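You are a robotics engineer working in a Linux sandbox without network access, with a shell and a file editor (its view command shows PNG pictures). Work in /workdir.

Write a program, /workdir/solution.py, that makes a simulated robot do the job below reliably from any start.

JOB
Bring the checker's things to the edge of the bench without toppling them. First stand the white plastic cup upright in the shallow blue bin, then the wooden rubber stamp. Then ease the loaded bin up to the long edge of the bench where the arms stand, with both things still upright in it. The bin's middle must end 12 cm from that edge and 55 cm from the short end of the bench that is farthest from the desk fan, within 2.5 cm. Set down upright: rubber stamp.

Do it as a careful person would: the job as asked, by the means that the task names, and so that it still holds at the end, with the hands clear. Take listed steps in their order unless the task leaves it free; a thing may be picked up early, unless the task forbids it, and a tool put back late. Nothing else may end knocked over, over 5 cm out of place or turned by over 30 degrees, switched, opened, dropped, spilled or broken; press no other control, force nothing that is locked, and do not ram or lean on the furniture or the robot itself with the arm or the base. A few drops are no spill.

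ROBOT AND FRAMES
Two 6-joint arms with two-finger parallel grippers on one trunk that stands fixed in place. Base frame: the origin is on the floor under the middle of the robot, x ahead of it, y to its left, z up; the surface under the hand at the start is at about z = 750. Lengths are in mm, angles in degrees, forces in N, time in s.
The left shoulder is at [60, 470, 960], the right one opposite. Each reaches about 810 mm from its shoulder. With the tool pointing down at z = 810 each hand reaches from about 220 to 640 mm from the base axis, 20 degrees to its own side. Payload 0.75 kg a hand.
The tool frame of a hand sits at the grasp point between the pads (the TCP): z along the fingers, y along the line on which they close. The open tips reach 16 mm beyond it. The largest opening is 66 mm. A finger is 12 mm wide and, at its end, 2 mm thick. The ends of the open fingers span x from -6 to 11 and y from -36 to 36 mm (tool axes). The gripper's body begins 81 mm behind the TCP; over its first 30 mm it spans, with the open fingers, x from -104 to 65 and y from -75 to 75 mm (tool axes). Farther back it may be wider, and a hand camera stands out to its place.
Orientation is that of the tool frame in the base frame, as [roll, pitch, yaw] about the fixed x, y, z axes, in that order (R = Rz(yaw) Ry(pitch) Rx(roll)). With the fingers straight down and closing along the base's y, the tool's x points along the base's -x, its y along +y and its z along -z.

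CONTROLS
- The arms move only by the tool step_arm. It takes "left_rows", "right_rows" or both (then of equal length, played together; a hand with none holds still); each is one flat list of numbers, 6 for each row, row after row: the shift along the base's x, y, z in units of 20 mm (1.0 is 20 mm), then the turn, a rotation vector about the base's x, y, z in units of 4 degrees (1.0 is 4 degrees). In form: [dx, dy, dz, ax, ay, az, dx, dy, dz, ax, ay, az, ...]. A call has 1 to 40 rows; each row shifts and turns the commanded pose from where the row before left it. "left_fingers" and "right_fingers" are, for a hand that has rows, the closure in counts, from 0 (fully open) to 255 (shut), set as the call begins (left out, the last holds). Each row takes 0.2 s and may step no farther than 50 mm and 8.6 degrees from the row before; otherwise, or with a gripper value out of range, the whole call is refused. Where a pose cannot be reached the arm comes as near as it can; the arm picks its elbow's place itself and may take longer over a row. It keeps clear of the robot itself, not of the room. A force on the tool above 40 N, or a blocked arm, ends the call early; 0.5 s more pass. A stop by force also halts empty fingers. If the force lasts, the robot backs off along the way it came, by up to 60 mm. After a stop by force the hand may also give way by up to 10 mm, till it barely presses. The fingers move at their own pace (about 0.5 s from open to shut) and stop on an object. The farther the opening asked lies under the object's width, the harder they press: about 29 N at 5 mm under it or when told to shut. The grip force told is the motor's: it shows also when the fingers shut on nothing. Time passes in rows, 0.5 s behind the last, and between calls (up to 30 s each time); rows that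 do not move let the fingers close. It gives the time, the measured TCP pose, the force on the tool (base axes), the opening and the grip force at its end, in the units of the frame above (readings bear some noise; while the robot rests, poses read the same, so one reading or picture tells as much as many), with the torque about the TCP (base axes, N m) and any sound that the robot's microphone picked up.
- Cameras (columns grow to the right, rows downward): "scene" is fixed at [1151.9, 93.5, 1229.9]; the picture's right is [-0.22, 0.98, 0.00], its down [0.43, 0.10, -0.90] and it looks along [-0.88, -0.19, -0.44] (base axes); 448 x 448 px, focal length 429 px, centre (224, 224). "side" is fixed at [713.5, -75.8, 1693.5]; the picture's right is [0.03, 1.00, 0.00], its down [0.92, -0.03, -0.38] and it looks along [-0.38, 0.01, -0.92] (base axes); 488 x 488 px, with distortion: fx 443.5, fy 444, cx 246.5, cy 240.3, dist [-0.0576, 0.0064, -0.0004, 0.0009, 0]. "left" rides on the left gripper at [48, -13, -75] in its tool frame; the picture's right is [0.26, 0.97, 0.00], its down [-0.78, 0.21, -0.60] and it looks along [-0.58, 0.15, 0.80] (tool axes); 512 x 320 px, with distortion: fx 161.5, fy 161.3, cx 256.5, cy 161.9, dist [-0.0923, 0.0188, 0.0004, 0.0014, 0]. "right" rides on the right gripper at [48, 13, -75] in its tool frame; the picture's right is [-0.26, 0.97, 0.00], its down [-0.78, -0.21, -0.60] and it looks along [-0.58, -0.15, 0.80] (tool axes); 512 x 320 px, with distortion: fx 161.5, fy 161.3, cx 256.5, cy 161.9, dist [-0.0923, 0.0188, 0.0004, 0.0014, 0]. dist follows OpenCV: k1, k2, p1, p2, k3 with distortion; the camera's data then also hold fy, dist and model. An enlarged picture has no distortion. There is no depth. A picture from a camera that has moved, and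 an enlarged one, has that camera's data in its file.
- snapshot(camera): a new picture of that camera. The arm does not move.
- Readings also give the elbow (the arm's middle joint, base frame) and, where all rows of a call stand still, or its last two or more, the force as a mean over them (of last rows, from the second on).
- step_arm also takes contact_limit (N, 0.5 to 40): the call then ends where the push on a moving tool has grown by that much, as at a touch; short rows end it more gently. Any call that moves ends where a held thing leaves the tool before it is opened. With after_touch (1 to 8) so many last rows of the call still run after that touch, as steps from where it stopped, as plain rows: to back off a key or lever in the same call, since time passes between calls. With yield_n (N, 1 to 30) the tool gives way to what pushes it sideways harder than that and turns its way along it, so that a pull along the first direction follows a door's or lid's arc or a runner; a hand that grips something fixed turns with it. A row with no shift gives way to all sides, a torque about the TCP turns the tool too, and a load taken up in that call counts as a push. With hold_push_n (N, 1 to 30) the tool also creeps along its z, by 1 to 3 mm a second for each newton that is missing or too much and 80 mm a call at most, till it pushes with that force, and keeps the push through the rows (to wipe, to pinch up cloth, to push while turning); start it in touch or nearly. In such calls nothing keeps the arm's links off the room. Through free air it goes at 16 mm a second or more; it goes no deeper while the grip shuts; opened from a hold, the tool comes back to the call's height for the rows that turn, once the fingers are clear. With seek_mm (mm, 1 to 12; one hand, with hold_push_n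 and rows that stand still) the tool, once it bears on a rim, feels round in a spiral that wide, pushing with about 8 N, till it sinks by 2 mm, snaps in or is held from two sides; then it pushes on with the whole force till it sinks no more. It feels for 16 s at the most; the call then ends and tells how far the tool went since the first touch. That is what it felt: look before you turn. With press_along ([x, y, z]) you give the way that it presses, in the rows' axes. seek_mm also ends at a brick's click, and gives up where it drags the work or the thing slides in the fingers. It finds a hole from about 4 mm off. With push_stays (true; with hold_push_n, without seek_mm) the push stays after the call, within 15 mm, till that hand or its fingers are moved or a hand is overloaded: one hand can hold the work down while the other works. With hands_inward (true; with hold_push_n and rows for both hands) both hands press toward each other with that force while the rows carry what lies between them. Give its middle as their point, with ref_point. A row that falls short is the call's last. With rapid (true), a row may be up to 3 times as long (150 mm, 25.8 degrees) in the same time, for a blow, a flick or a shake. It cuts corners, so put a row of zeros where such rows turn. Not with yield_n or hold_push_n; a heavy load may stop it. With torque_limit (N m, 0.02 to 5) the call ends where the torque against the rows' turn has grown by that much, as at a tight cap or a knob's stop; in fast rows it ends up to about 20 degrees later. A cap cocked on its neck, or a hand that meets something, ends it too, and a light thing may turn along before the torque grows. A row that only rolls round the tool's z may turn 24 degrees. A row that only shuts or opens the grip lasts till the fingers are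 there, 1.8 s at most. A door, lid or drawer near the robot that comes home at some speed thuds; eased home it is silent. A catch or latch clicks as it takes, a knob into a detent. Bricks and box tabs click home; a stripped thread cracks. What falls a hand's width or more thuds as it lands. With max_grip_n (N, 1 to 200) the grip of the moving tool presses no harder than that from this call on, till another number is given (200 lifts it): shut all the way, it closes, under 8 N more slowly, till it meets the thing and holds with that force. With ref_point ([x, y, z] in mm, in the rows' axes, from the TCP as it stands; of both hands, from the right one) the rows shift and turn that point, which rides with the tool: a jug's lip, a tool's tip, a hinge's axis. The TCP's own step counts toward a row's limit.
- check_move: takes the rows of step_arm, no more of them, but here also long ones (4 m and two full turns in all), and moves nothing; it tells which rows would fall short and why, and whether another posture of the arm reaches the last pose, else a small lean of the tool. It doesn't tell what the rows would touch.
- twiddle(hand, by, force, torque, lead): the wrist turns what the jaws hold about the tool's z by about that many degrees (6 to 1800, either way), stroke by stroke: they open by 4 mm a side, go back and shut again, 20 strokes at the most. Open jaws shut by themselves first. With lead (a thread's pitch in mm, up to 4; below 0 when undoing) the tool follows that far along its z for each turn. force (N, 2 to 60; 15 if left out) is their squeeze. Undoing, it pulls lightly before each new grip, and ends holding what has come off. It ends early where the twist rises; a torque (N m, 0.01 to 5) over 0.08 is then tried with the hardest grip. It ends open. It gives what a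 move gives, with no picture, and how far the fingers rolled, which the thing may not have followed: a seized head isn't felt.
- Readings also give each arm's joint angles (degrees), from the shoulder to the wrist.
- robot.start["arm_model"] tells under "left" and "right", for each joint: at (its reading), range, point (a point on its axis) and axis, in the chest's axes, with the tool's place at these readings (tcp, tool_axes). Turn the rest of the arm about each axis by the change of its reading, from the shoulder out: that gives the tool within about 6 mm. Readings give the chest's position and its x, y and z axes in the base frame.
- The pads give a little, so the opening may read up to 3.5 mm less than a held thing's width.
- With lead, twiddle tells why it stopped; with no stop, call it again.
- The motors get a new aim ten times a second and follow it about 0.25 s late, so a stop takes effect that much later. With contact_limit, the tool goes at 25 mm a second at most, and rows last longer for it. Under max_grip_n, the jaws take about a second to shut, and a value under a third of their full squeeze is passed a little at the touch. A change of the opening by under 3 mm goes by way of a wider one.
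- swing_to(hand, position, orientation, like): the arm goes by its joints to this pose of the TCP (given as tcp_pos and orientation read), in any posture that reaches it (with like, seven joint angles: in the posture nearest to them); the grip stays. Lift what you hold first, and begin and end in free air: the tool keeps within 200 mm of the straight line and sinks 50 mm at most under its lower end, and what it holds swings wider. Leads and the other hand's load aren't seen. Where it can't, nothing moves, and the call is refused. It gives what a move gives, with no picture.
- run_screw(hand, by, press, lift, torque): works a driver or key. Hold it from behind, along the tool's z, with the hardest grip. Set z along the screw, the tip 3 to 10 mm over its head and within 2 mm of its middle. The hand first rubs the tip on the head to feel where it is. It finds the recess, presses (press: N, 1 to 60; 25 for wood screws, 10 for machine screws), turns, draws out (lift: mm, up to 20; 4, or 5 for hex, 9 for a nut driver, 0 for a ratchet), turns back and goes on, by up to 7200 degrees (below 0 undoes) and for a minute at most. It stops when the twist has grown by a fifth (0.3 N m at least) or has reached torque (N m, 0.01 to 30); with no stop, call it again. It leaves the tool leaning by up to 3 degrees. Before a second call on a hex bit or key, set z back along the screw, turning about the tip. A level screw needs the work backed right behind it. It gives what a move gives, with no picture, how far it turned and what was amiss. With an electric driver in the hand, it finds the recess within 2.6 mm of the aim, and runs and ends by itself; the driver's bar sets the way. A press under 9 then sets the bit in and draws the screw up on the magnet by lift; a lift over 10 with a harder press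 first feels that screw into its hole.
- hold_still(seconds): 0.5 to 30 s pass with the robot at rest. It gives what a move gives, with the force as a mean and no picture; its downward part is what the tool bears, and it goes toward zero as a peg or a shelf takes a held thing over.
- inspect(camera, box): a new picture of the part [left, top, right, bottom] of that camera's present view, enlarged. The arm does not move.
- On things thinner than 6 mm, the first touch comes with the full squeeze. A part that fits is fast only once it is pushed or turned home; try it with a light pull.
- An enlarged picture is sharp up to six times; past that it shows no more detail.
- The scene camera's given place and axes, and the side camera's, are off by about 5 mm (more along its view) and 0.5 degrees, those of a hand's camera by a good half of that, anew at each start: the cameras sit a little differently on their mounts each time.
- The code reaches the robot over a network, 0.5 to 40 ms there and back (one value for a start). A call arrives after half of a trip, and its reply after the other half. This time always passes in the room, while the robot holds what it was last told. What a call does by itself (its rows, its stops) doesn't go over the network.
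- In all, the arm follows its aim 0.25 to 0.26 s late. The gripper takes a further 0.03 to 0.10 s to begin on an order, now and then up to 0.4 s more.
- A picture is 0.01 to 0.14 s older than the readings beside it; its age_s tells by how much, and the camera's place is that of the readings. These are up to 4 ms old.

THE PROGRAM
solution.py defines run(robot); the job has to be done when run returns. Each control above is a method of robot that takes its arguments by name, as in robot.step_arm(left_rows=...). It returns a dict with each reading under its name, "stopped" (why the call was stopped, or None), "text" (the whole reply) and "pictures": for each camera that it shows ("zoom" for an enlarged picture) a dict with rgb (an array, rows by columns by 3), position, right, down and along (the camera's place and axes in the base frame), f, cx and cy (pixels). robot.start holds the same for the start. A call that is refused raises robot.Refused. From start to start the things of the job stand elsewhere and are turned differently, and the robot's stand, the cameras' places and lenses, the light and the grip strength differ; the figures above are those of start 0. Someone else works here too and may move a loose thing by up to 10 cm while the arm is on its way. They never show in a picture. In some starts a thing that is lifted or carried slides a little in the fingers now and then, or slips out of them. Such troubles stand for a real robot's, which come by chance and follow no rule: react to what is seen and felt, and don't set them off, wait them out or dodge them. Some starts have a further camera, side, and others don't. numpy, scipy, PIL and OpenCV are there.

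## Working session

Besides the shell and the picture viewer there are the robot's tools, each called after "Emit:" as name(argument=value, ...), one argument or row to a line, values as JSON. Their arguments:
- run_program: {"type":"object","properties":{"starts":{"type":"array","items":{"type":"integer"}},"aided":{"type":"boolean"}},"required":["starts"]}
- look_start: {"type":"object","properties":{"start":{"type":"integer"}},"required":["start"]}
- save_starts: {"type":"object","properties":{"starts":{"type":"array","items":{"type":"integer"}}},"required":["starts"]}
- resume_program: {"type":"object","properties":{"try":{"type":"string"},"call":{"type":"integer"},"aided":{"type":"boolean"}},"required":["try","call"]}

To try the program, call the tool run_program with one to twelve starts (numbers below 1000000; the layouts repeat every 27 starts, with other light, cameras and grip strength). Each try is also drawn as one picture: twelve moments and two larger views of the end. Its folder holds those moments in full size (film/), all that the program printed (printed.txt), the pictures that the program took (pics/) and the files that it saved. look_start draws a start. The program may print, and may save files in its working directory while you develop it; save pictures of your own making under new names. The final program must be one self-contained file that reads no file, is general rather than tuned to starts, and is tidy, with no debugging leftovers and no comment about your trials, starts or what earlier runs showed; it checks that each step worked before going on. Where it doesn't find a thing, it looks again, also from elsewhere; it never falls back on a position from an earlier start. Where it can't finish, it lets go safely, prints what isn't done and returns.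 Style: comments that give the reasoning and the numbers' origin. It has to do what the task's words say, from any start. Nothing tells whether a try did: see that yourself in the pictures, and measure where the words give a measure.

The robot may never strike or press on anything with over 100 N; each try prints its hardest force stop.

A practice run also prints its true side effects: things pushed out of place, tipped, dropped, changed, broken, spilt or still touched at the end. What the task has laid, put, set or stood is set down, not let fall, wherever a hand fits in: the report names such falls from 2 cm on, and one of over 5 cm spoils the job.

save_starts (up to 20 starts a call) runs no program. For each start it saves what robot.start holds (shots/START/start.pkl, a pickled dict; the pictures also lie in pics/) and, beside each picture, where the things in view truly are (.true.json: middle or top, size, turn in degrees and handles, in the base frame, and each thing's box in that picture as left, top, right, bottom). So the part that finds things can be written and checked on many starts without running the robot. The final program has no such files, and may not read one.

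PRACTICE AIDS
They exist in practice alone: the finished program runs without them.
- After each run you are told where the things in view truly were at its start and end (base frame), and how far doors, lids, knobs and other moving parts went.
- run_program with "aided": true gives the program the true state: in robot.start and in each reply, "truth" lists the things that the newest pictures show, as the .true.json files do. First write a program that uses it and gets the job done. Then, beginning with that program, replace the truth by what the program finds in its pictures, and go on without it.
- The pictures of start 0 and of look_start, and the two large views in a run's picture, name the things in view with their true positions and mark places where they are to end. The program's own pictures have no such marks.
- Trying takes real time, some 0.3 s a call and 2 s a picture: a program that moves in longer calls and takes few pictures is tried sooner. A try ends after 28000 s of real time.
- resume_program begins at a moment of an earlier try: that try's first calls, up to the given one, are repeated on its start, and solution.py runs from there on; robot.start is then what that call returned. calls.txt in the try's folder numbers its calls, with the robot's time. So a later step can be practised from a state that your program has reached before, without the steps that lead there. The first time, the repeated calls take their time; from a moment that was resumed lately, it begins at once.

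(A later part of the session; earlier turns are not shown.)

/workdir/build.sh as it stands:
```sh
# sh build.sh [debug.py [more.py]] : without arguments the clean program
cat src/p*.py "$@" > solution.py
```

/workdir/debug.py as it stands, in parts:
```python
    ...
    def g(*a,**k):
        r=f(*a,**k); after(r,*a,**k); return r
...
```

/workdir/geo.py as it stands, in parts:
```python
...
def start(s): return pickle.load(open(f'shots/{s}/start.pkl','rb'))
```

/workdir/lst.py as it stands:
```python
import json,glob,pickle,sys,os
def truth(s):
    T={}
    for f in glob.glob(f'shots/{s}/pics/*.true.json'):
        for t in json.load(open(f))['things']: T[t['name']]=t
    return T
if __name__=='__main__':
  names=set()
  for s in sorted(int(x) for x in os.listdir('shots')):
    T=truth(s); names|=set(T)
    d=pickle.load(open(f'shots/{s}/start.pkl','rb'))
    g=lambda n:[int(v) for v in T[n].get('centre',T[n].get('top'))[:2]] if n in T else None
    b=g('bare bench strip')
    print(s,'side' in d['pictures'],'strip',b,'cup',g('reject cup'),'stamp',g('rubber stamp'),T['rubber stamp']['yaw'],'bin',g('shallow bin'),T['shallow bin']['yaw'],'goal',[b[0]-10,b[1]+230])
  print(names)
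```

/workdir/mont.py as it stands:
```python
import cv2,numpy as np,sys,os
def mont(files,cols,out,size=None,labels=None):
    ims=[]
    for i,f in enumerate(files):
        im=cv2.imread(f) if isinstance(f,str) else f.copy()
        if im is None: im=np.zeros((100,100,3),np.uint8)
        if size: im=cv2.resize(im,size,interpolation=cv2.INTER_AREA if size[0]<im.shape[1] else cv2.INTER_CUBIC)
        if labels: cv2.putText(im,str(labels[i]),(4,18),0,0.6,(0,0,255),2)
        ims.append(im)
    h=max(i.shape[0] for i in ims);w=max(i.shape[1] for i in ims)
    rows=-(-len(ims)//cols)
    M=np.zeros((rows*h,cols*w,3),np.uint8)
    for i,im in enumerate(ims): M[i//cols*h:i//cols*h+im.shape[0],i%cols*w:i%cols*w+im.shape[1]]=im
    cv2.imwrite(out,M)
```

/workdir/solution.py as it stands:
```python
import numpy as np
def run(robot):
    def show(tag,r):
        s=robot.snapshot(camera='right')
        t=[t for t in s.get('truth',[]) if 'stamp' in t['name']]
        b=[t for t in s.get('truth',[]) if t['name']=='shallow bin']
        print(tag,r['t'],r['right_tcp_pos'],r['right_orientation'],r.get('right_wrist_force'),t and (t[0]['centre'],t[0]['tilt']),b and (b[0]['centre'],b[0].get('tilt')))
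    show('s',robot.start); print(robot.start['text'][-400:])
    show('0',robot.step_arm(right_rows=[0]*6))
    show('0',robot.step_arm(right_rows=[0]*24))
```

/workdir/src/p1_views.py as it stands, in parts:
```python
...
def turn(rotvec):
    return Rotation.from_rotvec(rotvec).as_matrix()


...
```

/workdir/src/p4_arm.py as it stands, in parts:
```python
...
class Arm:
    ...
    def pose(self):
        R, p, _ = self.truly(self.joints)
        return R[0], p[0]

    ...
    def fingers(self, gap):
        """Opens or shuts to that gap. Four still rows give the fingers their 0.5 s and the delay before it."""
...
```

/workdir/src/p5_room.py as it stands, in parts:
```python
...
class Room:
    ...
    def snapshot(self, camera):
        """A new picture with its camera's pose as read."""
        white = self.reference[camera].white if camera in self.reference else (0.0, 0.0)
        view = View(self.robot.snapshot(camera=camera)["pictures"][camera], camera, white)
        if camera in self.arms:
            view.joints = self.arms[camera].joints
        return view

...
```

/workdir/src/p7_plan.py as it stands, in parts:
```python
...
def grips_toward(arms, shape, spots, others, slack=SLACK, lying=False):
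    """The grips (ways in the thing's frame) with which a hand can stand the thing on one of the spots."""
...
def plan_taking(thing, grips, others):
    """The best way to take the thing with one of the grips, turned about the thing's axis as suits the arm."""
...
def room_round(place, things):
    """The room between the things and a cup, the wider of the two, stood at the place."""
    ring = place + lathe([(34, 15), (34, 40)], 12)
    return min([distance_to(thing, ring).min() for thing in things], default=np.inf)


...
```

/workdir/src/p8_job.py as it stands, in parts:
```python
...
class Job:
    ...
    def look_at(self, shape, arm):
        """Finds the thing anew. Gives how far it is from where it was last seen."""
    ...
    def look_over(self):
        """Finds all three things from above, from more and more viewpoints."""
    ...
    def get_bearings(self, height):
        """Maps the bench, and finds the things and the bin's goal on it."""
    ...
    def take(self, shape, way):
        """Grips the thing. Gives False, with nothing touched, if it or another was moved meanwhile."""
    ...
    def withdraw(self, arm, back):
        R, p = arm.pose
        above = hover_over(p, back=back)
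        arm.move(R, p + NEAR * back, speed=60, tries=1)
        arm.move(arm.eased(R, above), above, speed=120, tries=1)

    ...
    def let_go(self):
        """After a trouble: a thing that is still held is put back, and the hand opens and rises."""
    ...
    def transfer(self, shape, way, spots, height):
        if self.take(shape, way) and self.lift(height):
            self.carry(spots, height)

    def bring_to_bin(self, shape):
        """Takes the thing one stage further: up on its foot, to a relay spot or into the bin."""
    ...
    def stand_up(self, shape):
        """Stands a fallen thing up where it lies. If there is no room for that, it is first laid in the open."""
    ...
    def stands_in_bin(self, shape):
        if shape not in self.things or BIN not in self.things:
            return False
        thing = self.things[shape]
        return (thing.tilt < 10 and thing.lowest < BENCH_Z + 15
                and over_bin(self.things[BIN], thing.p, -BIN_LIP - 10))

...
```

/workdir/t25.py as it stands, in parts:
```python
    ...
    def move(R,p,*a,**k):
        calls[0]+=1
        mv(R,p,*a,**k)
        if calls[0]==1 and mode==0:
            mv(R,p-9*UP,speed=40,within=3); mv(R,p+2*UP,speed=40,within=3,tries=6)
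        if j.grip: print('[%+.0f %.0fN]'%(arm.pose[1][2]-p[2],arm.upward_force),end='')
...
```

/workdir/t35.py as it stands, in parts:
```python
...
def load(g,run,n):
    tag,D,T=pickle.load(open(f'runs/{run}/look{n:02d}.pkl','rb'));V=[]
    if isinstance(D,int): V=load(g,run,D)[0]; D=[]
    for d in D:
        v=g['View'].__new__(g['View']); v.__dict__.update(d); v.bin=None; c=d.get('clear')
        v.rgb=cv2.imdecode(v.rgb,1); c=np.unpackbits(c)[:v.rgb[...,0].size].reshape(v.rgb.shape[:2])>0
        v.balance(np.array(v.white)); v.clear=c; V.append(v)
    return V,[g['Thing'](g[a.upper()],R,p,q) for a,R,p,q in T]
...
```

```bash
cd /workdir; sed -n 75,140p src/p3_things.py; cat t28.py
```

```text
    @property
    def lowest(self):
        return self.placed(self.shape.points)[:, 2].min()


# The colour tests give 0 to 1. Each ramp spans the gap between the thing's own values and those of its surroundings.

def cup_colour(red, yellow, light, by_bin):
    """White, or tinted up to half as blue as the bin by the light that the bin throws back."""
    tint = np.clip(-red - yellow, 0, 0.75)
    return (ramp(np.abs(red + 0.35 * tint) / (1 + 2 * tint), 0.075, 0.035) * ramp(light, 0.22, 0.34)
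            * ramp(np.abs(yellow + 0.65 * tint) / (1 + 2 * tint), 0.14, 0.08))


def stamp_colour(red, yellow, light, by_bin):
    """Yellower than the pink cloth. In the bin's blue light its shaded sides turn dark grey."""
    shaded = np.maximum(ramp(red + yellow, 0.0, 0.2), ramp(red + yellow, -0.9, -0.5) * ramp(light, 0.5, 0.4))
    return np.maximum(ramp(yellow, 0.09, 0.21) * ramp(red, 0.06, 0.14), by_bin * shaded)


def bin_colour(red, yellow, light, by_bin):
    """Deep blue, but only pale blue where the rim glints."""
    return (0.6 * ramp(red + yellow, -0.2, -0.5) + 0.4 * ramp(red + yellow, -0.5, -1.1)) * ramp(light, 0.05, 0.1)


def yaws(span, count):
    return np.radians(np.linspace(0, span, count, endpoint=False))


# The cup is a cone that stands, or lies on its side.
CUP_TOP, CUP_RADIUS, CUP_TAPER = 100.0, 36.3, np.radians(4.3)
CUP = Shape("cup", [lathe([(26, 0), (29, 3), (CUP_RADIUS, CUP_TOP)])], cup_colour,
            [((0, 0, 0), yaws(360, 1)), ((85.7, 0, 0), yaws(360, 12))])
# The stamp is a block, a neck and a knob. Fallen, it lies on the knob and on a long or a short side of the block.
KNOB_HEIGHT = 62.0
STAMP = Shape("stamp", [slab([(54, 24, 2, 0), (58, 27, 2, 4), (58, 27, 2, 13.5), (55, 24, 2, 15)]),
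                        lathe([(8, 15), (6.5, 32)], 16),
                        lathe([(6.5, 32), (10, 44), (13.8, 54), (15.2, KNOB_HEIGHT), (12.5, 69), (6, 75)], 24)],
              stamp_colour, [((0, 0, 0), yaws(180, 6)), ((88, 0, 0), yaws(360, 16)), ((0, 105, 0), yaws(360, 16))])
# The bin is a broad rim on a tub. BIN_LIP is from the rim's outside to the tub's inside.
BIN_SIZE, BIN_TOP, BIN_LIP, BIN_FLOOR = np.array([210.0, 303.0]), 78.0, 14.0, 4.0
BIN = Shape("bin", [slab([(*BIN_SIZE, 18, 63), (*BIN_SIZE, 18, 76), (*BIN_SIZE - 4, 16, BIN_TOP)]),
                    slab([(182, 275, 14, 0), (192, 285, 14, 63)])], bin_colour, [((0, 0, 0), yaws(180, 12))])


def likeness(view, shape):
    """How much each pixel has the shape's colour (0 to 1)."""
    if shape not in view.likeness:
        view.likeness[shape] = shape.colour(*view.tints, view.by_bin).astype(np.float32)
    return view.likeness[shape]


def white_of(views):
    """The colour cast of a camera, from the cloth's white stripes."""
    # Only the bench's front counts, and there neither overexposed pixels nor the darkest third, which is print.
    ahead = (np.abs(Plan.POINTS[..., :2] - [470, 0]) < [170, 500]).all(-1)
    pixels = np.concatenate([plan.rgb[plan.valid & ahead] for plan in map(Plan, views)])
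    pixels = pixels[(pixels.max(1) < 250) & (pixels.sum(1) > np.percentile(pixels.sum(1), 30))]
    log = np.log(pixels + 8)
    red, yellow = log[:, 0] - log[:, 1], log[:, 1] - log[:, 2]
    # The white stripes are the less red two fifths of the cloth; this is their middle.
    white = np.percentile(red, 20)
    return np.array([white, np.median(yellow[np.abs(red - white) < 0.015])])


def white_on(cup, views):

# ---- test: the believed place of the cup in the bin is wrong, as if it had been moved ----
_om=Job.others_moved
def _o(j,shape,views):
    r=_om(j,shape,views); LOG('others moved',shape.name,r)
    if r: print('MOVED seen with',shape.name,end='; ')
    return r
Job.others_moved=_o
```

```bash
cd /workdir; cat > t30.py <<'E'

# ---- test: release of a leaning stamp, at once or by way of a loose hold ----
def run(robot):
    j=Job(robot); j.get_bearings(1080)
    rng=np.random.default_rng(int(abs(robot.start['left_tcp_pos'][0])*10))
    def truth(arm):
        for cam in (arm.name,'scene'):
            T=[t for t in robot.snapshot(camera=cam).get('truth',[]) if t['name']=='rubber stamp']
            if T: return T[0]
    res=[]
    for k in range(12):
        try:
            for _ in range(3):
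                if j.things[STAMP].lying: j.stand_up(STAMP)
            thing,others=j.things[STAMP],j.others(STAMP)
            if thing.lying: break
            place=np.array([340.0,np.sign(thing.p[1])*300,BENCH_Z])
            if room_round(place,others)<50: place=np.array([340.0,np.sign(thing.p[1])*420,BENCH_Z])
            spots=[Spot(0,place)]
            way=plan_taking(thing,grips_toward(j.arms,STAMP,spots,others),others)
            if np.linalg.norm(thing.p-place)>60:
                j.transfer(STAMP,way,spots,CARRY); continue
            grips=[g for g in grips_toward(j.arms,STAMP,spots,others) if g.arm is way.arm]
            # any turn of the jaws about the stamp, as comes
            if not j.take(STAMP,way): continue
            arm,R,p,found=j.grip
            arm.move(R,p+20*UP,60)
            a=rng.uniform(-0.6,0.6)+np.pi*rng.integers(2); th=np.radians(rng.uniform(10,15))
            W=turn(found.R@np.array([np.cos(a),np.sin(a),0])*th)@turn(UP*0)
            R2=W@R
            arm.move(R2,p+20*UP,40,within=3)
            h=rng.uniform(3,7); aim=p+20*UP
            for _ in range(5):
                t=truth(arm); e=750+h-t['foot_top_z'][0]
                if abs(e)<2 or e>0: break
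                aim=arm.pose[1]+max(e,-20)*UP; arm.move(R2,aim,40,tries=1)
            t=truth(arm); var=k%2
            cl=np.degrees(np.arccos(abs(arm.pose[0][:,1]@found.R[:,1])))
            if var: arm.fingers(34)
            arm.fingers(52); t1=truth(arm)
            j.grip=j.held=None; j.withdraw(arm,UP); t2=truth(arm)
            res.append('%s h%d t%d c%d->%d,%d'%('AB'[var],t['foot_top_z'][0]-750,t['tilt'],cl,t1['tilt'],t2['tilt']))
            j.look_at(STAMP,arm)
        except Exception as e:
            res.append('T:'+repr(e)[:40])
            try: j.let_go(); j.look_over()
            except Exception: break
    print('; '.join(res))
E
sh build.sh t30.py
```

```text
(no output)
```

Emit:
run_program(
  starts=[0,1,2,3,4,5],
  aided=true,
)

```text
start 0: the program ran to its end; ended at 448 s after 705 calls; force stops 0; side effects: none; picture: runs/045_start0/film.png
truly, at the start (base frame, mm): reject cup middle [475.0, -343.0, 800.0], turned 58.0 degrees; shallow blue bin top [555.0, -13.0, 754.0], turned 180.0 degrees; rubber stamp middle [398.0, 232.0, 788.0], turned 142.0 degrees; shallow bin middle [555.0, -13.0, 789.0], turned 180.0 degrees; bare bench strip top [370.0, -100.0, 750.0], turned 90.0 degrees; dial middle [555.0, 250.0, 798.0], turned to 0.0 degrees (shut 0.0, open 355.0); clockwork timer middle [555.0, 250.0, 767.0], turned -110.0 degrees; batch card middle [570.0, 390.0, 751.0], turned 94.0 degrees; nozzle cap middle [635.0, -365.0, 838.0], turned 65.0 degrees
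truly, at the end (base frame, mm): reject cup middle [475.0, -343.0, 800.0], turned 58.0 degrees; shallow blue bin top [555.0, -13.0, 754.0], turned 180.0 degrees; rubber stamp middle [353.0, 286.0, 788.0], turned 148.0 degrees; shallow bin middle [555.0, -13.0, 789.0], turned 180.0 degrees; bare bench strip top [370.0, -100.0, 750.0], turned 90.0 degrees; dial middle [555.0, 250.0, 798.0], turned to 0.0 degrees (shut 0.0, open 355.0); clockwork timer middle [555.0, 250.0, 767.0], turned -110.0 degrees; batch card middle [570.0, 390.0, 751.0], turned 94.0 degrees; ink pad middle [595.0, 535.0, 758.0], turned 90.0 degrees; sponge middle [725.0, 450.0, 766.0]; plastic flower middle [773.0, 320.0, 752.0], turned 153.0 degrees; nozzle cap middle [635.0, -365.0, 838.0], turned 65.0 degrees
truly, parts that move: dial turns from 0 (shut) to 355 (open) degrees: 0 at the start, 0 to 0 on the way, 0 at the end; bench scale tare button slides from 0 (shut) to 2 (open) mm: -0 at the start, -0 to -0 on the way, -0 at the end
B h8 t12 c10->0,0; A h6 t12 c11->0,0; B h4 t11 c10->0,0; A h6 t12 c11->0,0; B h5 t13 c13->0,0; A h7 t14 c11->0,0; B h2 t12 c9->0,0; A h8 t12 c11->0,0; B h5 t14 c12->0,0; A h7 t10 c10->0,0; B h3 t13 c11->0,0

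start 1: the program ran to its end; ended at 425 s after 672 calls; force stops 0; side effects: none; picture: runs/045_start1/film.png
truly, at the start (base frame, mm): reject cup middle [426.0, -432.0, 800.0], turned -8.0 degrees; shallow blue bin top [567.0, -171.0, 754.0], turned 180.0 degrees; rubber stamp middle [359.0, 212.0, 788.0], turned 106.0 degrees; shallow bin middle [567.0, -171.0, 789.0], turned 180.0 degrees; bare bench strip top [370.0, -150.0, 750.0], turned 90.0 degrees; nozzle cap middle [635.0, -415.0, 838.0], turned 65.0 degrees; fresh glue bottle middle [635.0, -415.0, 798.0], turned 65.0 degrees; nozzle cap middle [700.0, -470.0, 838.0], turned 115.0 degrees; fresh glue bottle middle [700.0, -470.0, 798.0], turned 115.0 degrees; dial middle [555.0, 200.0, 798.0], turned to 0.0 degrees (shut 0.0, open 355.0); tyre bag middle [793.0, -362.0, 775.0]; clockwork timer middle [555.0, 200.0, 767.0], turned -110.0 degrees; bench scale middle [665.0, -640.0, 759.0], turned -90.0 degrees; bench scale tare button middle [579.0, -695.0, 769.0], slid to -0.0 (shut 0.0, open 2.0); flask lid middle [893.0, -245.0, 947.0], turned 90.0 degrees
truly, at the end (base frame, mm): reject cup middle [426.0, -432.0, 800.0], turned -8.0 degrees; shallow blue bin top [567.0, -171.0, 754.0], turned 180.0 degrees; rubber stamp middle [321.0, 283.0, 788.0], turned 121.0 degrees; shallow bin middle [567.0, -171.0, 789.0], turned 180.0 degrees; bare bench strip top [370.0, -150.0, 750.0], turned 90.0 degrees; dial middle [555.0, 200.0, 798.0], turned to 0.0 degrees (shut 0.0, open 355.0); clockwork timer middle [555.0, 200.0, 767.0], turned -110.0 degrees; batch card middle [570.0, 340.0, 751.0], turned 94.0 degrees; ink pad middle [595.0, 485.0, 758.0], turned 90.0 degrees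; nozzle cap middle [635.0, -415.0, 838.0], turned 65.0 degrees; sponge middle [725.0, 400.0, 766.0]
truly, parts that move: dial turns from 0 (shut) to 355 (open) degrees: 0 at the start, 0 to 0 on the way, 0 at the end; bench scale tare button slides from 0 (shut) to 2 (open) mm: -0 at the start, -0 to -0 on the way, -0 at the end
B h7 t12 c32->0,0; A h1 t10 c32->0,0; B h6 t13 c33->0,0; A h2 t14 c32->0,0; B h5 t10 c31->0,0; A h3 t14 c32->0,0; B h6 t12 c32->0,0; A h5 t10 c31->0,0; B h3 t12 c31->0,0; A h8 t13 c30->0,0; B h6 t11 c30->0,0

start 2: the program ran to its end; ended at 432 s after 679 calls; force stops 0; side effects: none; picture: runs/045_start2/film.png
truly, at the start (base frame, mm): reject cup middle [477.0, -367.0, 800.0], turned -57.0 degrees; shallow blue bin top [545.0, -66.0, 754.0], turned -180.0 degrees; rubber stamp middle [337.0, 293.0, 788.0], turned 65.0 degrees; shallow bin middle [545.0, -66.0, 789.0], turned -180.0 degrees; bare bench strip top [370.0, -100.0, 750.0], turned 90.0 degrees; dial middle [555.0, 250.0, 798.0], turned to 0.0 degrees (shut 0.0, open 355.0); clockwork timer middle [555.0, 250.0, 767.0], turned -110.0 degrees; nozzle cap middle [635.0, -365.0, 838.0], turned 65.0 degrees
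truly, at the end (base frame, mm): reject cup middle [477.0, -367.0, 800.0], turned -57.0 degrees; shallow blue bin top [545.0, -66.0, 754.0], turned -180.0 degrees; rubber stamp middle [351.0, 284.0, 788.0], turned 83.0 degrees; shallow bin middle [545.0, -66.0, 789.0], turned -180.0 degrees; bare bench strip top [370.0, -100.0, 750.0], turned 90.0 degrees; dial middle [555.0, 250.0, 798.0], turned to 0.0 degrees (shut 0.0, open 355.0); clockwork timer middle [555.0, 250.0, 767.0], turned -110.0 degrees; batch card middle [570.0, 390.0, 751.0], turned 94.0 degrees; ink pad middle [595.0, 535.0, 758.0], turned 90.0 degrees; bench scale tare button middle [579.0, -645.0, 769.0], slid to -0.0 (shut 0.0, open 2.0); sponge middle [725.0, 450.0, 766.0]; nozzle cap middle [635.0, -365.0, 838.0], turned 65.0 degrees
truly, parts that move: dial turns from 0 (shut) to 355 (open) degrees: 0 at the start, 0 to 0 on the way, 0 at the end; bench scale tare button slides from 0 (shut) to 2 (open) mm: -0 at the start, -0 to -0 on the way, -0 at the end
A h7 t14 c89->0,0; B h4 t12 c88->0,0; A h1 t13 c89->0,0; B h6 t14 c88->0,0; A h8 t13 c62->0,0; B h7 t12 c61->0,0; A h2 t12 c60->0,0; B h3 t10 c61->0,0; A h4 t14 c62->0,0; B h3 t12 c61->0,0; A h4 t10 c62->0,0; B h6 t11 c60->0,0

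start 3: the program ran to its end; ended at 462 s after 690 calls; force stops 0; side effects: none; picture: runs/045_start3/film.png
truly, at the start (base frame, mm): reject cup middle [299.0, -192.0, 800.0], turned -3.0 degrees; shallow blue bin top [578.0, -143.0, 754.0], turned -180.0 degrees; rubber stamp middle [340.0, 204.0, 788.0], turned 15.0 degrees; shallow bin middle [578.0, -143.0, 789.0], turned -180.0 degrees; bare bench strip top [370.0, -150.0, 750.0], turned 90.0 degrees; dial middle [555.0, 200.0, 798.0], turned to 0.0 degrees (shut 0.0, open 355.0); clockwork timer middle [555.0, 200.0, 767.0], turned -110.0 degrees; nozzle cap middle [635.0, -415.0, 838.0], turned 65.0 degrees; fresh glue bottle middle [635.0, -415.0, 798.0], turned 65.0 degrees; batch card middle [570.0, 340.0, 751.0], turned 94.0 degrees; nozzle cap middle [700.0, -470.0, 838.0], turned 115.0 degrees
truly, at the end (base frame, mm): reject cup middle [299.0, -192.0, 800.0], turned -3.0 degrees; shallow blue bin top [578.0, -143.0, 754.0], turned -180.0 degrees; rubber stamp middle [344.0, 311.0, 788.0], turned 30.0 degrees; shallow bin middle [578.0, -143.0, 789.0], turned -180.0 degrees; bare bench strip top [370.0, -150.0, 750.0], turned 90.0 degrees; dial middle [555.0, 200.0, 798.0], turned to 0.0 degrees (shut 0.0, open 355.0); batch card middle [570.0, 340.0, 751.0], turned 94.0 degrees; clockwork timer middle [555.0, 200.0, 767.0], turned -110.0 degrees; ink pad middle [595.0, 485.0, 758.0], turned 90.0 degrees; sponge middle [725.0, 400.0, 766.0]; bench scale tare button middle [579.0, -695.0, 769.0], slid to -0.0 (shut 0.0, open 2.0); nozzle cap middle [635.0, -415.0, 838.0], turned 65.0 degrees
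truly, parts that move: dial turns from 0 (shut) to 355 (open) degrees: 0 at the start, 0 to 0 on the way, 0 at the end; bench scale tare button slides from 0 (shut) to 2 (open) mm: -0 at the start, -0 to -0 on the way, -0 at the end
B h5 t13 c56->0,0; A h6 t14 c61->0,0; B h8 t12 c61->0,0; A h7 t12 c46->0,0; B h6 t13 c45->0,0; A h7 t11 c45->0,0; B h6 t13 c60->0,0; A h5 t12 c60->0,0; B h2 t11 c60->0,0; A h4 t10 c60->0,0; B h4 t15 c59->0,0

start 4: the program ran to its end; ended at 452 s after 695 calls; force stops 0; side effects: none; picture: runs/045_start4/film.png
truly, at the start (base frame, mm): reject cup middle [328.0, -334.0, 800.0], turned -3.0 degrees; shallow blue bin top [617.0, -82.0, 754.0], turned -180.0 degrees; rubber stamp middle [493.0, 209.0, 788.0], turned -69.0 degrees; shallow bin middle [617.0, -82.0, 789.0], turned -180.0 degrees; bare bench strip top [420.0, -100.0, 750.0], turned 90.0 degrees; nozzle cap middle [685.0, -365.0, 838.0], turned 65.0 degrees; dial middle [605.0, 250.0, 798.0], turned to 0.0 degrees (shut 0.0, open 355.0); clockwork timer middle [605.0, 250.0, 767.0], turned -110.0 degrees; fresh glue bottle middle [685.0, -365.0, 798.0], turned 65.0 degrees
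truly, at the end (base frame, mm): reject cup middle [328.0, -334.0, 800.0], turned -3.0 degrees; shallow blue bin top [617.0, -82.0, 754.0], turned -180.0 degrees; rubber stamp middle [340.0, 286.0, 788.0], turned -81.0 degrees; shallow bin middle [617.0, -82.0, 789.0], turned -180.0 degrees; bare bench strip top [420.0, -100.0, 750.0], turned 90.0 degrees; dial middle [605.0, 250.0, 798.0], turned to 0.0 degrees (shut 0.0, open 355.0); clockwork timer middle [605.0, 250.0, 767.0], turned -110.0 degrees; batch card middle [620.0, 390.0, 751.0], turned 94.0 degrees; ink pad middle [645.0, 535.0, 758.0], turned 90.0 degrees
truly, parts that move: dial turns from 0 (shut) to 355 (open) degrees: 0 at the start, 0 to 0 on the way, 0 at the end; bench scale tare button slides from 0 (shut) to 2 (open) mm: -0 at the start, -0 to -0 on the way, -0 at the end
B h4 t13 c45->0,0; A h5 t10 c45->0,0; B h2 t15 c45->0,0; A h5 t12 c45->0,0; B h5 t9 c44->0,0; A h5 t13 c43->0,0; B h3 t11 c45->0,0; A h5 t14 c46->0,0; B h2 t14 c46->0,0; A h7 t14 c46->0,0; B h6 t11 c46->0,0

start 5: the program ran to its end; ended at 446 s after 696 calls; force stops 0; side effects: none; picture: runs/045_start5/film.png
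truly, at the start (base frame, mm): reject cup middle [330.0, -339.0, 800.0], turned 129.0 degrees; shallow blue bin top [653.0, -225.0, 754.0], turned 180.0 degrees; rubber stamp middle [357.0, 139.0, 788.0], turned 91.0 degrees; shallow bin middle [653.0, -225.0, 789.0], turned 180.0 degrees; bare bench strip top [370.0, -250.0, 750.0], turned 90.0 degrees; dial middle [555.0, 100.0, 798.0], turned to 0.0 degrees (shut 0.0, open 355.0); nozzle cap middle [635.0, -515.0, 838.0], turned 65.0 degrees; clockwork timer middle [555.0, 100.0, 767.0], turned -110.0 degrees; fresh glue bottle middle [635.0, -515.0, 798.0], turned 65.0 degrees
truly, at the end (base frame, mm): reject cup middle [330.0, -339.0, 800.0], turned 129.0 degrees; shallow blue bin top [653.0, -225.0, 754.0], turned 180.0 degrees; rubber stamp middle [335.0, 295.0, 788.0], turned 109.0 degrees; shallow bin middle [653.0, -225.0, 789.0], turned 180.0 degrees; bare bench strip top [370.0, -250.0, 750.0], turned 90.0 degrees; batch card middle [570.0, 240.0, 751.0], turned 94.0 degrees; dial middle [555.0, 100.0, 798.0], turned to 0.0 degrees (shut 0.0, open 355.0); clockwork timer middle [555.0, 100.0, 767.0], turned -110.0 degrees; ink pad middle [595.0, 385.0, 758.0], turned 90.0 degrees; nozzle cap middle [635.0, -515.0, 838.0], turned 65.0 degrees; sponge middle [725.0, 300.0, 766.0]; fresh glue bottle middle [635.0, -515.0, 798.0], turned 65.0 degrees; nozzle cap middle [700.0, -570.0, 838.0], turned 115.0 degrees
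truly, parts that move: dial turns from 0 (shut) to 355 (open) degrees: 0 at the start, 0 to 0 on the way, 0 at the end
B h6 t11 c45->0,0; A h8 t10 c46->0,0; B h6 t10 c46->0,0; A h8 t11 c44->0,0; B h7 t10 c46->0,0; A h5 t12 c46->0,0; B h6 t13 c46->0,0; A h6 t14 c47->0,0; B h2 t10 c46->0,0; A h6 t13 c47->0,0; B h5 t12 c46->0,0
```

```bash
cd /workdir; for f in runs/039_start181/pics/{214,217,222}_right.json runs/040_start181/pics/220_right.json runs/044_start181/pics/*right.json; do echo $f $(python3 -c "import json,sys; d=json.load(open('$f')); print(d['position'],d['along'])"); done; grep -v " reg \|edge\|fan" runs/039_start181/log.txt | cut -c1-110 | grep "look" | sed -n 1,12p; cat dev.py | head -60
```

```text
runs/039_start181/pics/214_right.json [442.0, -202.7, 975.4] [0.1257, 0.5516, -0.8246]
runs/039_start181/pics/217_right.json [441.9, -202.8, 975.4] [0.1257, 0.5516, -0.8246]
runs/039_start181/pics/222_right.json [440.7, -202.5, 950.1] [0.1439, 0.5558, -0.8187]
runs/040_start181/pics/220_right.json [447.7, -151.2, 858.4] [0.6909, 0.2158, -0.69]
runs/044_start181/pics/223_right.json [452.3, -147.9, 964.2] [0.6969, 0.2061, -0.6868]
runs/044_start181/pics/225_right.json [452.4, -148.0, 964.5] [0.6974, 0.2064, -0.6863]
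runs/044_start181/pics/227_right.json [452.5, -148.2, 964.8] [0.6982, 0.207, -0.6853]
  55 look 1 ok bin [ 549.9 -154.7  750. ] tilt 0.0 yaw -0.2 q 0.73;
  60 look 2 ok cup [ 302.5 -272.4  750. ] tilt 0.0 yaw -3.2 q 0.84;
  71 look 3 ok stamp [433.  212.5 750. ] tilt 0.0 yaw 42.8 q 0.80;
 111 look 4 ok cup [ 310.  -347.6  750. ] tilt 0.0 yaw -13.1 q 0.83;
 116 look 5 ok cup [ 309.9 -347.5  750. ] tilt 0.0 yaw -14.0 q 0.84;
 120 look 6 ok bin [ 551.1 -153.1  750. ] tilt 0.0 yaw -0.2 q 0.69;
 124 look 7 ok stamp [432.2 213.2 750. ] tilt 0.0 yaw 44.8 q 0.70;
 145 look 8 ok cup [ 310.1 -346.8  750. ] tilt 0.0 yaw -2.9 q 0.82;
 149 look 9 ok bin [ 551.  -152.8  750. ] tilt 0.0 yaw -0.0 q 0.69;
 153 look 10 ok stamp [432.2 213.1 750. ] tilt 0.0 yaw 42.2 q 0.71;
 160 look 11 ok cup [ 310.1 -347.1  750. ] tilt 0.0 yaw 3.0 q 0.81;
 167 look 12 ok cup [ 309.8 -346.9  750. ] tilt 0.0 yaw 4.8 q 0.82;
import glob,pickle,sys,time
exec(''.join(open(f).read() for f in sorted(glob.glob('/workdir/src/p[0-9]*.py'))))
from mont import mont
from lst import truth
np.set_printoptions(precision=1,suppress=True,linewidth=200)
def draw(v,things,k=2,crop=None):
    im=cv2.resize(v.rgb[...,::-1],None,fx=k,fy=k,interpolation=cv2.INTER_CUBIC)
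    for t in things:
        for u in v.project(outline(t,v)[0]): cv2.circle(im,tuple(np.rint((u+.5)*k-.5).astype(int).tolist()),1,(0,0,255),-1)
    if crop:
        u=np.rint(np.clip(v.project(things[0].middle)*k,crop,v.size*k-crop)).astype(int); im=im[u[1]-crop:u[1]+crop,u[0]-crop:u[0]+crop]
    return im
def yaw_t(t): return np.degrees(np.arctan2(t.R[1,0],t.R[0,0]))
def load_views(path):
    V=[]
    for d in pickle.load(open(path,'rb')):
        v=View.__new__(View); v.__dict__.update(d); V.append(v)
    return V
```

```bash
cd /workdir; python3 - <<'E'
import json,glob,numpy as np
for f in sorted(glob.glob('runs/039_start181/pics/*_right.json')):
    d=json.load(open(f))
    if np.linalg.norm(np.array(d['position'][:2])-[448,-150])<15: print(f,d['position'],d['along'],d.get('age_s'))
E
sed -n 185,200p runs/039_start181/calls.txt | tr '\n' ';'; cat runs/044_start181/calls.txt | tail -12 | tr '\n' ';'
```

```text
runs/039_start181/pics/188_right.json [449.9, -147.9, 980.9] [0.71, 0.1898, -0.6782] 0.045
runs/039_start181/pics/194_right.json [448.6, -151.9, 875.4] [0.6861, 0.217, -0.6944] 0.04
runs/039_start181/pics/198_right.json [450.0, -150.2, 865.6] [0.693, 0.2226, -0.6857] 0.032
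runs/039_start181/pics/202_right.json [448.0, -152.0, 859.3] [0.6931, 0.2175, -0.6872] 0.019
runs/039_start181/pics/208_right.json [452.1, -148.5, 961.7] [0.6961, 0.204, -0.6883] 0.044
185 196.5 s step_arm;186 196.6 s snapshot;187 196.7 s snapshot;188 196.8 s snapshot;189 198.8 s step_arm;190 198.9 s snapshot;191 199.0 s snapshot;192 199.1 s snapshot;193 200.8 s step_arm;194 203.2 s step_arm;195 205.3 s step_arm;196 205.3 s snapshot;197 205.4 s snapshot;198 205.5 s snapshot;199 207.9 s step_arm;200 211.7 s step_arm;189 198.8 s step_arm;190 198.9 s snapshot;191 199.0 s snapshot;192 199.0 s snapshot;193 200.8 s step_arm;194 203.1 s step_arm;195 205.2 s step_arm;196 205.2 s snapshot;197 206.0 s step_arm;198 206.0 s snapshot;199 207.3 s step_arm;200 207.3 s snapshot;
```

```bash
cd /workdir; cat > t31.py <<'E'

# ---- test: many releases in the bin, with the truth before opening, after it and after the withdrawal ----
def _truth(j,arm):
    T=j.room.robot.snapshot(camera=arm.name).get('truth',[])
    s=[t for t in T if t['name']=='rubber stamp']; b=[t for t in T if t['name']=='shallow bin']
    return s and s[0], b and b[0]
_RES=[]
def _release(j):
    shape,arm=j.held.shape,j.grip.arm
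    if shape is not STAMP: return _rel(j)
    s0,b0=_truth(j,arm)
    arm.fingers(OPENING[shape]); j.grip=j.held=None
    s1,b1=_truth(j,arm); R,p=arm.pose
    j.withdraw(arm,UP)
    s2,b2=_truth(j,arm)
    try:
        db=np.array(b2['centre'])-b1['centre'] if b1 and b2 else np.zeros(3)
        ds=np.array(s2['centre'])-s1['centre']-db
        off=(np.array(s1['centre'])-p)@R
        _RES.append('h%d t%d y%+.0f b%.0f s%.0f%s'%(s0['foot_top_z'][0]-754,s0['tilt'],off[1],np.linalg.norm(db),np.linalg.norm(ds),' FELL %d %d'%(s1['tilt'],s2['tilt']) if s1['tilt'] or s2['tilt'] else ''))
    except Exception as e: _RES.append('?')
_rel=Job.release; Job.release=_release
def run(robot):
    j=Job(robot); j.get_bearings(1080)
    for k in range(15):
        try:
            if j.trouble: j.let_go(); j.look_over(); j.trouble=None
            elif not j.stands_in_bin(CUP): j.bring_to_bin(CUP)
            else: j.bring_to_bin(STAMP)
        except Trouble as e:
            _RES.append('T:'+str(e)[:30]); j.trouble='x'
    print('; '.join(_RES))
E
sh build.sh t31.py
```

```text
(no output)
```

Emit:
run_program(
  starts=[181,19,46,73,1,3],
  aided=true,
)

```text
start 181: the program ran to its end; ended at 667 s after 806 calls; force stops 0; side effects: none; picture: runs/046_start181/film.png
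truly, at the start (base frame, mm): reject cup middle [304.0, -274.0, 800.0], turned 156.0 degrees; shallow blue bin top [550.0, -155.0, 754.0], turned -180.0 degrees; rubber stamp middle [433.0, 211.0, 788.0], turned 43.0 degrees; shallow bin middle [550.0, -155.0, 789.0], turned -180.0 degrees; bare bench strip top [370.0, -150.0, 750.0], turned 90.0 degrees; dial middle [555.0, 200.0, 798.0], turned to 0.0 degrees (shut 0.0, open 355.0); clockwork timer middle [555.0, 200.0, 767.0], turned -110.0 degrees; nozzle cap middle [635.0, -415.0, 838.0], turned 65.0 degrees; fresh glue bottle middle [635.0, -415.0, 798.0], turned 65.0 degrees; batch card middle [570.0, 340.0, 751.0], turned 94.0 degrees
truly, at the end (base frame, mm): reject cup middle [557.0, -254.0, 804.0], turned 179.0 degrees; shallow blue bin top [533.0, -166.0, 754.0], turned -178.0 degrees; rubber stamp middle [494.0, -144.0, 792.0], turned -15.0 degrees; shallow bin middle [533.0, -166.0, 789.0], turned -178.0 degrees; bare bench strip top [370.0, -150.0, 750.0], turned 90.0 degrees; nozzle cap middle [635.0, -415.0, 838.0], turned 65.0 degrees; fresh glue bottle middle [635.0, -415.0, 798.0], turned 65.0 degrees; dial middle [555.0, 200.0, 798.0], turned to 0.0 degrees (shut 0.0, open 355.0); clockwork timer middle [555.0, 200.0, 767.0], turned -110.0 degrees; tyre bag middle [794.0, -361.0, 775.0]; nozzle cap middle [700.0, -470.0, 838.0], turned 115.0 degrees; plain toy head middle [865.0, -57.0, 781.0], turned -90.0 degrees; plain toy head middle [875.0, -88.0, 769.0], turned 123.0 degrees; fresh glue bottle middle [700.0, -470.0, 798.0], turned 115.0 degrees; plain toy head middle [884.0, -71.0, 778.0], turned -147.0 degrees; plain toy head middle [879.0, -41.0, 785.0], turned -15.0 degrees
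truly, parts that move: dial turns from 0 (shut) to 355 (open) degrees: 0 at the start, 0 to 0 on the way, 0 at the end; bench scale tare button slides from 0 (shut) to 2 (open) mm: -0 at the start, -0 to -0 on the way, -0 at the end
h-4 t0 y+2 b0 s0; h0 t2 y-1 b0 s0; h2 t1 y+1 b0 s0; h0 t1 y-1 b0 s0; h3 t3 y+0 b0 s0; h3 t2 y+0 b0 s0; h4 t1 y-1 b0 s0; h0 t1 y-1 b0 s0; h4 t3 y+1 b0 s0; h7 t5 y-4 b0 s0; h0 t2 y-3 b0 s0; h1 t2 y-1 b0 s0; h0 t1 y-1 b0 s0

start 19: the program ran to its end; ended at 695 s after 847 calls; force stops 0; side effects: none; picture: runs/046_start19/film.png
truly, at the start (base frame, mm): reject cup middle [304.0, -274.0, 800.0], turned 156.0 degrees; shallow blue bin top [550.0, -155.0, 754.0], turned -180.0 degrees; rubber stamp middle [433.0, 211.0, 788.0], turned 43.0 degrees; shallow bin middle [550.0, -155.0, 789.0], turned -180.0 degrees; bare bench strip top [370.0, -150.0, 750.0], turned 90.0 degrees; dial middle [555.0, 200.0, 798.0], turned to 0.0 degrees (shut 0.0, open 355.0); clockwork timer middle [555.0, 200.0, 767.0], turned -110.0 degrees; nozzle cap middle [635.0, -415.0, 838.0], turned 65.0 degrees; fresh glue bottle middle [635.0, -415.0, 798.0], turned 65.0 degrees; batch card middle [570.0, 340.0, 751.0], turned 94.0 degrees
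truly, at the end (base frame, mm): reject cup middle [557.0, -252.0, 804.0], turned 150.0 degrees; shallow blue bin top [530.0, -166.0, 754.0], turned -177.0 degrees; rubber stamp middle [487.0, -145.0, 792.0], turned -31.0 degrees; shallow bin middle [530.0, -166.0, 789.0], turned -177.0 degrees; bare bench strip top [370.0, -150.0, 750.0], turned 90.0 degrees; nozzle cap middle [635.0, -415.0, 838.0], turned 65.0 degrees; fresh glue bottle middle [635.0, -415.0, 798.0], turned 65.0 degrees; dial middle [555.0, 200.0, 798.0], turned to 0.0 degrees (shut 0.0, open 355.0); clockwork timer middle [555.0, 200.0, 767.0], turned -110.0 degrees; tyre bag middle [794.0, -361.0, 775.0]; nozzle cap middle [700.0, -470.0, 838.0], turned 115.0 degrees; plain toy head middle [865.0, -57.0, 781.0], turned -90.0 degrees; fresh glue bottle middle [700.0, -470.0, 798.0], turned 115.0 degrees; plain toy head middle [875.0, -88.0, 769.0], turned 123.0 degrees; plain toy head middle [872.0, -63.0, 765.0], turned -148.0 degrees; plain toy head middle [884.0, -71.0, 778.0], turned -147.0 degrees
truly, parts that move: dial turns from 0 (shut) to 355 (open) degrees: 0 at the start, 0 to 0 on the way, 0 at the end; bench scale tare button slides from 0 (shut) to 2 (open) mm: -0 at the start, -0 to -0 on the way, -0 at the end
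h-4 t1 y-1 b0 s0; h0 t3 y+2 b0 s0; h0 t3 y+3 b0 s0; h2 t2 y+2 b0 s0; h0 t1 y+3 b1 s0; h0 t0 y+2 b2 s1; h0 t2 y+1 b0 s0; h0 t2 y+1 b0 s0; h0 t1 y+1 b0 s1; h0 t2 y+2 b0 s0; h4 t2 y+3 b0 s0; h2 t0 y+0 b0 s0; h0 t5 y+2 b0 s0; h0 t1 y+3 b0 s0

start 46: the program ran to its end; ended at 716 s after 839 calls; force stops 1, the hardest at 40 N; side effects: none; picture: runs/046_start46/film.png
truly, at the start (base frame, mm): reject cup middle [304.0, -274.0, 800.0], turned 156.0 degrees; shallow blue bin top [550.0, -155.0, 754.0], turned -180.0 degrees; rubber stamp middle [433.0, 211.0, 788.0], turned 43.0 degrees; shallow bin middle [550.0, -155.0, 789.0], turned -180.0 degrees; bare bench strip top [370.0, -150.0, 750.0], turned 90.0 degrees; nozzle cap middle [635.0, -415.0, 838.0], turned 65.0 degrees; dial middle [555.0, 200.0, 798.0], turned to 0.0 degrees (shut 0.0, open 355.0); fresh glue bottle middle [635.0, -415.0, 798.0], turned 65.0 degrees; clockwork timer middle [555.0, 200.0, 767.0], turned -110.0 degrees
truly, at the end (base frame, mm): reject cup middle [557.0, -255.0, 804.0], turned 168.0 degrees; shallow blue bin top [531.0, -167.0, 754.0], turned -178.0 degrees; rubber stamp middle [492.0, -145.0, 792.0], turned -15.0 degrees; shallow bin middle [531.0, -167.0, 789.0], turned -178.0 degrees; bare bench strip top [370.0, -150.0, 750.0], turned 90.0 degrees; nozzle cap middle [635.0, -415.0, 838.0], turned 65.0 degrees; fresh glue bottle middle [635.0, -415.0, 798.0], turned 65.0 degrees; dial middle [555.0, 200.0, 798.0], turned to 0.0 degrees (shut 0.0, open 355.0); clockwork timer middle [555.0, 200.0, 767.0], turned -110.0 degrees; tyre bag middle [794.0, -361.0, 775.0]; plain toy head middle [865.0, -57.0, 781.0], turned -90.0 degrees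; nozzle cap middle [700.0, -470.0, 838.0], turned 115.0 degrees; plain toy head middle [875.0, -88.0, 769.0], turned 123.0 degrees; fresh glue bottle middle [700.0, -470.0, 798.0], turned 115.0 degrees; plain toy head middle [884.0, -71.0, 778.0], turned -147.0 degrees; plain toy head middle [879.0, -41.0, 785.0], turned -15.0 degrees
truly, parts that move: dial turns from 0 (shut) to 355 (open) degrees: 0 at the start, 0 to 0 on the way, 0 at the end; bench scale tare button slides from 0 (shut) to 2 (open) mm: -0 at the start, -0 to -0 on the way, -0 at the end
h0 t3 y+2 b0 s0; h0 t3 y-6 b0 s0; h-1 t12 y-9 b0 s0; h0 t4 y-4 b0 s0; h1 t7 y-2 b0 s0; h0 t3 y-4 b0 s0; h-1 t6 y-5 b0 s0; h0 t4 y-4 b0 s0; h0 t2 y-6 b0 s0; h0 t2 y-5 b0 s0; h0 t5 y-5 b0 s0; h0 t3 y-4 b0 s0; h0 t5 y-6 b0 s0

start 73: the program ran to its end; ended at 701 s after 849 calls; force stops 0; side effects: none; picture: runs/046_start73/film.png
truly, at the start (base frame, mm): reject cup middle [304.0, -274.0, 800.0], turned 156.0 degrees; shallow blue bin top [550.0, -155.0, 754.0], turned 180.0 degrees; rubber stamp middle [433.0, 211.0, 788.0], turned 43.0 degrees; shallow bin middle [550.0, -155.0, 789.0], turned 180.0 degrees; bare bench strip top [370.0, -150.0, 750.0], turned 90.0 degrees; nozzle cap middle [635.0, -415.0, 838.0], turned 65.0 degrees; fresh glue bottle middle [635.0, -415.0, 798.0], turned 65.0 degrees; nozzle cap middle [700.0, -470.0, 838.0], turned 115.0 degrees; dial middle [555.0, 200.0, 798.0], turned to 0.0 degrees (shut 0.0, open 355.0); fresh glue bottle middle [700.0, -470.0, 798.0], turned 115.0 degrees; clockwork timer middle [555.0, 200.0, 767.0], turned -110.0 degrees; tyre bag middle [793.0, -362.0, 775.0]; bench scale middle [665.0, -640.0, 759.0],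 turned -90.0 degrees; bench scale tare button middle [579.0, -695.0, 769.0], slid to -0.0 (shut 0.0, open 2.0); batch card middle [570.0, 340.0, 751.0], turned 94.0 degrees
truly, at the end (base frame, mm): reject cup middle [547.0, -259.0, 804.0], turned 156.0 degrees; shallow blue bin top [522.0, -173.0, 754.0], turned -177.0 degrees; rubber stamp middle [481.0, -152.0, 792.0], turned -16.0 degrees; shallow bin middle [522.0, -173.0, 789.0], turned -177.0 degrees; bare bench strip top [370.0, -150.0, 750.0], turned 90.0 degrees; nozzle cap middle [635.0, -415.0, 838.0], turned 65.0 degrees; fresh glue bottle middle [635.0, -415.0, 798.0], turned 65.0 degrees; dial middle [555.0, 200.0, 798.0], turned to 0.0 degrees (shut 0.0, open 355.0); clockwork timer middle [555.0, 200.0, 767.0], turned -110.0 degrees; nozzle cap middle [700.0, -470.0, 838.0], turned 115.0 degrees; tyre bag middle [793.0, -362.0, 775.0]; fresh glue bottle middle [700.0, -470.0, 798.0], turned 115.0 degrees; plain toy head middle [865.0, -57.0, 781.0], turned -90.0 degrees; plain toy head middle [875.0, -88.0, 769.0], turned 123.0 degrees; plain toy head middle [870.0, -41.0, 766.0], turned -96.0 degrees; flask lid middle [893.0, -245.0, 947.0], turned 90.0 degrees
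truly, parts that move: dial turns from 0 (shut) to 355 (open) degrees: 0 at the start, 0 to 0 on the way, 0 at the end; bench scale tare button slides from 0 (shut) to 2 (open) mm: -0 at the start, -0 to -0 on the way, -0 at the end
h2 t4 y-7 b0 s0; h4 t6 y-5 b0 s0; h-1 t4 y-1 b0 s0; h0 t3 y-4 b0 s0; h0 t2 y-3 b0 s0; h0 t2 y-3 b0 s0; h0 t2 y-2 b0 s0; h0 t3 y-3 b0 s0; h0 t2 y-2 b0 s0; h3 t4 y-6 b0 s0; h0 t3 y-4 b0 s0; h0 t6 y+0 b0 s0; h0 t5 y-2 b0 s0; h0 t4 y-4 b0 s0

start 1: the program ran to its end; ended at 686 s after 840 calls; force stops 0; side effects: none; picture: runs/046_start1/film.png
truly, at the start (base frame, mm): reject cup middle [426.0, -432.0, 800.0], turned -8.0 degrees; shallow blue bin top [567.0, -171.0, 754.0], turned 180.0 degrees; rubber stamp middle [359.0, 212.0, 788.0], turned 106.0 degrees; shallow bin middle [567.0, -171.0, 789.0], turned 180.0 degrees; bare bench strip top [370.0, -150.0, 750.0], turned 90.0 degrees; nozzle cap middle [635.0, -415.0, 838.0], turned 65.0 degrees; fresh glue bottle middle [635.0, -415.0, 798.0], turned 65.0 degrees; nozzle cap middle [700.0, -470.0, 838.0], turned 115.0 degrees; fresh glue bottle middle [700.0, -470.0, 798.0], turned 115.0 degrees; dial middle [555.0, 200.0, 798.0], turned to 0.0 degrees (shut 0.0, open 355.0); tyre bag middle [793.0, -362.0, 775.0]; clockwork timer middle [555.0, 200.0, 767.0], turned -110.0 degrees; bench scale middle [665.0, -640.0, 759.0], turned -90.0 degrees; bench scale tare button middle [579.0, -695.0, 769.0], slid to -0.0 (shut 0.0, open 2.0); flask lid middle [893.0, -245.0, 947.0], turned 90.0 degrees
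truly, at the end (base frame, mm): reject cup middle [570.0, -273.0, 804.0], turned 42.0 degrees; shallow blue bin top [546.0, -185.0, 754.0], turned -178.0 degrees; rubber stamp middle [513.0, -161.0, 792.0], turned 61.0 degrees; shallow bin middle [546.0, -185.0, 789.0], turned -178.0 degrees; bare bench strip top [370.0, -150.0, 750.0], turned 90.0 degrees; nozzle cap middle [635.0, -415.0, 838.0], turned 65.0 degrees; fresh glue bottle middle [635.0, -415.0, 798.0], turned 65.0 degrees; tyre bag middle [793.0, -362.0, 775.0]; nozzle cap middle [700.0, -470.0, 838.0], turned 115.0 degrees; dial middle [555.0, 200.0, 798.0], turned to 0.0 degrees (shut 0.0, open 355.0); plain toy head middle [865.0, -57.0, 781.0], turned -90.0 degrees; fresh glue bottle middle [700.0, -470.0, 798.0], turned 115.0 degrees; clockwork timer middle [555.0, 200.0, 767.0], turned -110.0 degrees; plain toy head middle [875.0, -88.0, 769.0], turned 123.0 degrees; flask lid middle [893.0, -245.0, 947.0], turned 90.0 degrees; vacuum flask middle [893.0, -245.0, 850.0], turned 90.0 degrees
truly, parts that move: dial turns from 0 (shut) to 355 (open) degrees: 0 at the start, 0 to 0 on the way, 0 at the end; bench scale tare button slides from 0 (shut) to 2 (open) mm: -0 at the start, -0 to -0 on the way, -0 at the end
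h-4 t2 y+2 b0 s0; h0 t1 y-1 b0 s0; h3 t1 y+1 b0 s0; h0 t3 y-1 b0 s0; h0 t1 y+0 b0 s0; h2 t2 y-1 b0 s0; h4 t2 y+0 b0 s0; h8 t1 y+0 b0 s0; h2 t3 y-1 b0 s0; h0 t3 y+1 b0 s0; h2 t2 y+1 b0 s0; h3 t1 y-0 b0 s0; h0 t1 y+1 b0 s0; h4 t2 y-0 b0 s0

start 3: the program ran to its end; ended at 746 s after 883 calls; force stops 0; side effects: none; picture: runs/046_start3/film.png
truly, at the start (base frame, mm): reject cup middle [299.0, -192.0, 800.0], turned -3.0 degrees; shallow blue bin top [578.0, -143.0, 754.0], turned -180.0 degrees; rubber stamp middle [340.0, 204.0, 788.0], turned 15.0 degrees; shallow bin middle [578.0, -143.0, 789.0], turned -180.0 degrees; bare bench strip top [370.0, -150.0, 750.0], turned 90.0 degrees; dial middle [555.0, 200.0, 798.0], turned to 0.0 degrees (shut 0.0, open 355.0); clockwork timer middle [555.0, 200.0, 767.0], turned -110.0 degrees; nozzle cap middle [635.0, -415.0, 838.0], turned 65.0 degrees; fresh glue bottle middle [635.0, -415.0, 798.0], turned 65.0 degrees; batch card middle [570.0, 340.0, 751.0], turned 94.0 degrees; nozzle cap middle [700.0, -470.0, 838.0], turned 115.0 degrees
truly, at the end (base frame, mm): reject cup middle [541.0, -247.0, 804.0], turned -6.0 degrees; shallow blue bin top [549.0, -157.0, 754.0], turned -173.0 degrees; rubber stamp middle [508.0, -140.0, 792.0], turned -15.0 degrees; shallow bin middle [549.0, -157.0, 789.0], turned -173.0 degrees; bare bench strip top [370.0, -150.0, 750.0], turned 90.0 degrees; nozzle cap middle [635.0, -415.0, 838.0], turned 65.0 degrees; fresh glue bottle middle [635.0, -415.0, 798.0], turned 65.0 degrees; dial middle [555.0, 200.0, 798.0], turned to 0.0 degrees (shut 0.0, open 355.0); clockwork timer middle [555.0, 200.0, 767.0], turned -110.0 degrees; plain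 toy head middle [865.0, -57.0, 781.0], turned -90.0 degrees; tyre bag middle [794.0, -361.0, 775.0]; plain toy head middle [875.0, -88.0, 769.0], turned 123.0 degrees; nozzle cap middle [700.0, -470.0, 838.0], turned 115.0 degrees; plain toy head middle [870.0, -41.0, 766.0], turned -96.0 degrees; plain toy head middle [884.0, -71.0, 778.0], turned -147.0 degrees; plain toy head middle [879.0, -41.0, 785.0], turned -15.0 degrees
truly, parts that move: dial turns from 0 (shut) to 355 (open) degrees: 0 at the start, 0 to 0 on the way, 0 at the end; bench scale tare button slides from 0 (shut) to 2 (open) mm: -0 at the start, -0 to -0 on the way, -0 at the end
h-4 t0 y-3 b0 s0; h0 t2 y+1 b0 s0; h0 t2 y+1 b2 s1; h0 t0 y+2 b2 s2; h1 t1 y-1 b0 s0; h-1 t7 y-0 b0 s0; h0 t0 y+1 b1 s1; h0 t0 y+0 b2 s1; h0 t3 y+1 b2 s0; h0 t1 y+1 b0 s0; h0 t6 y+2 b1 s1; h0 t4 y+1 b0 s0; h1 t4 y+1 b0 s0; h0 t2 y-0 b0 s0
```

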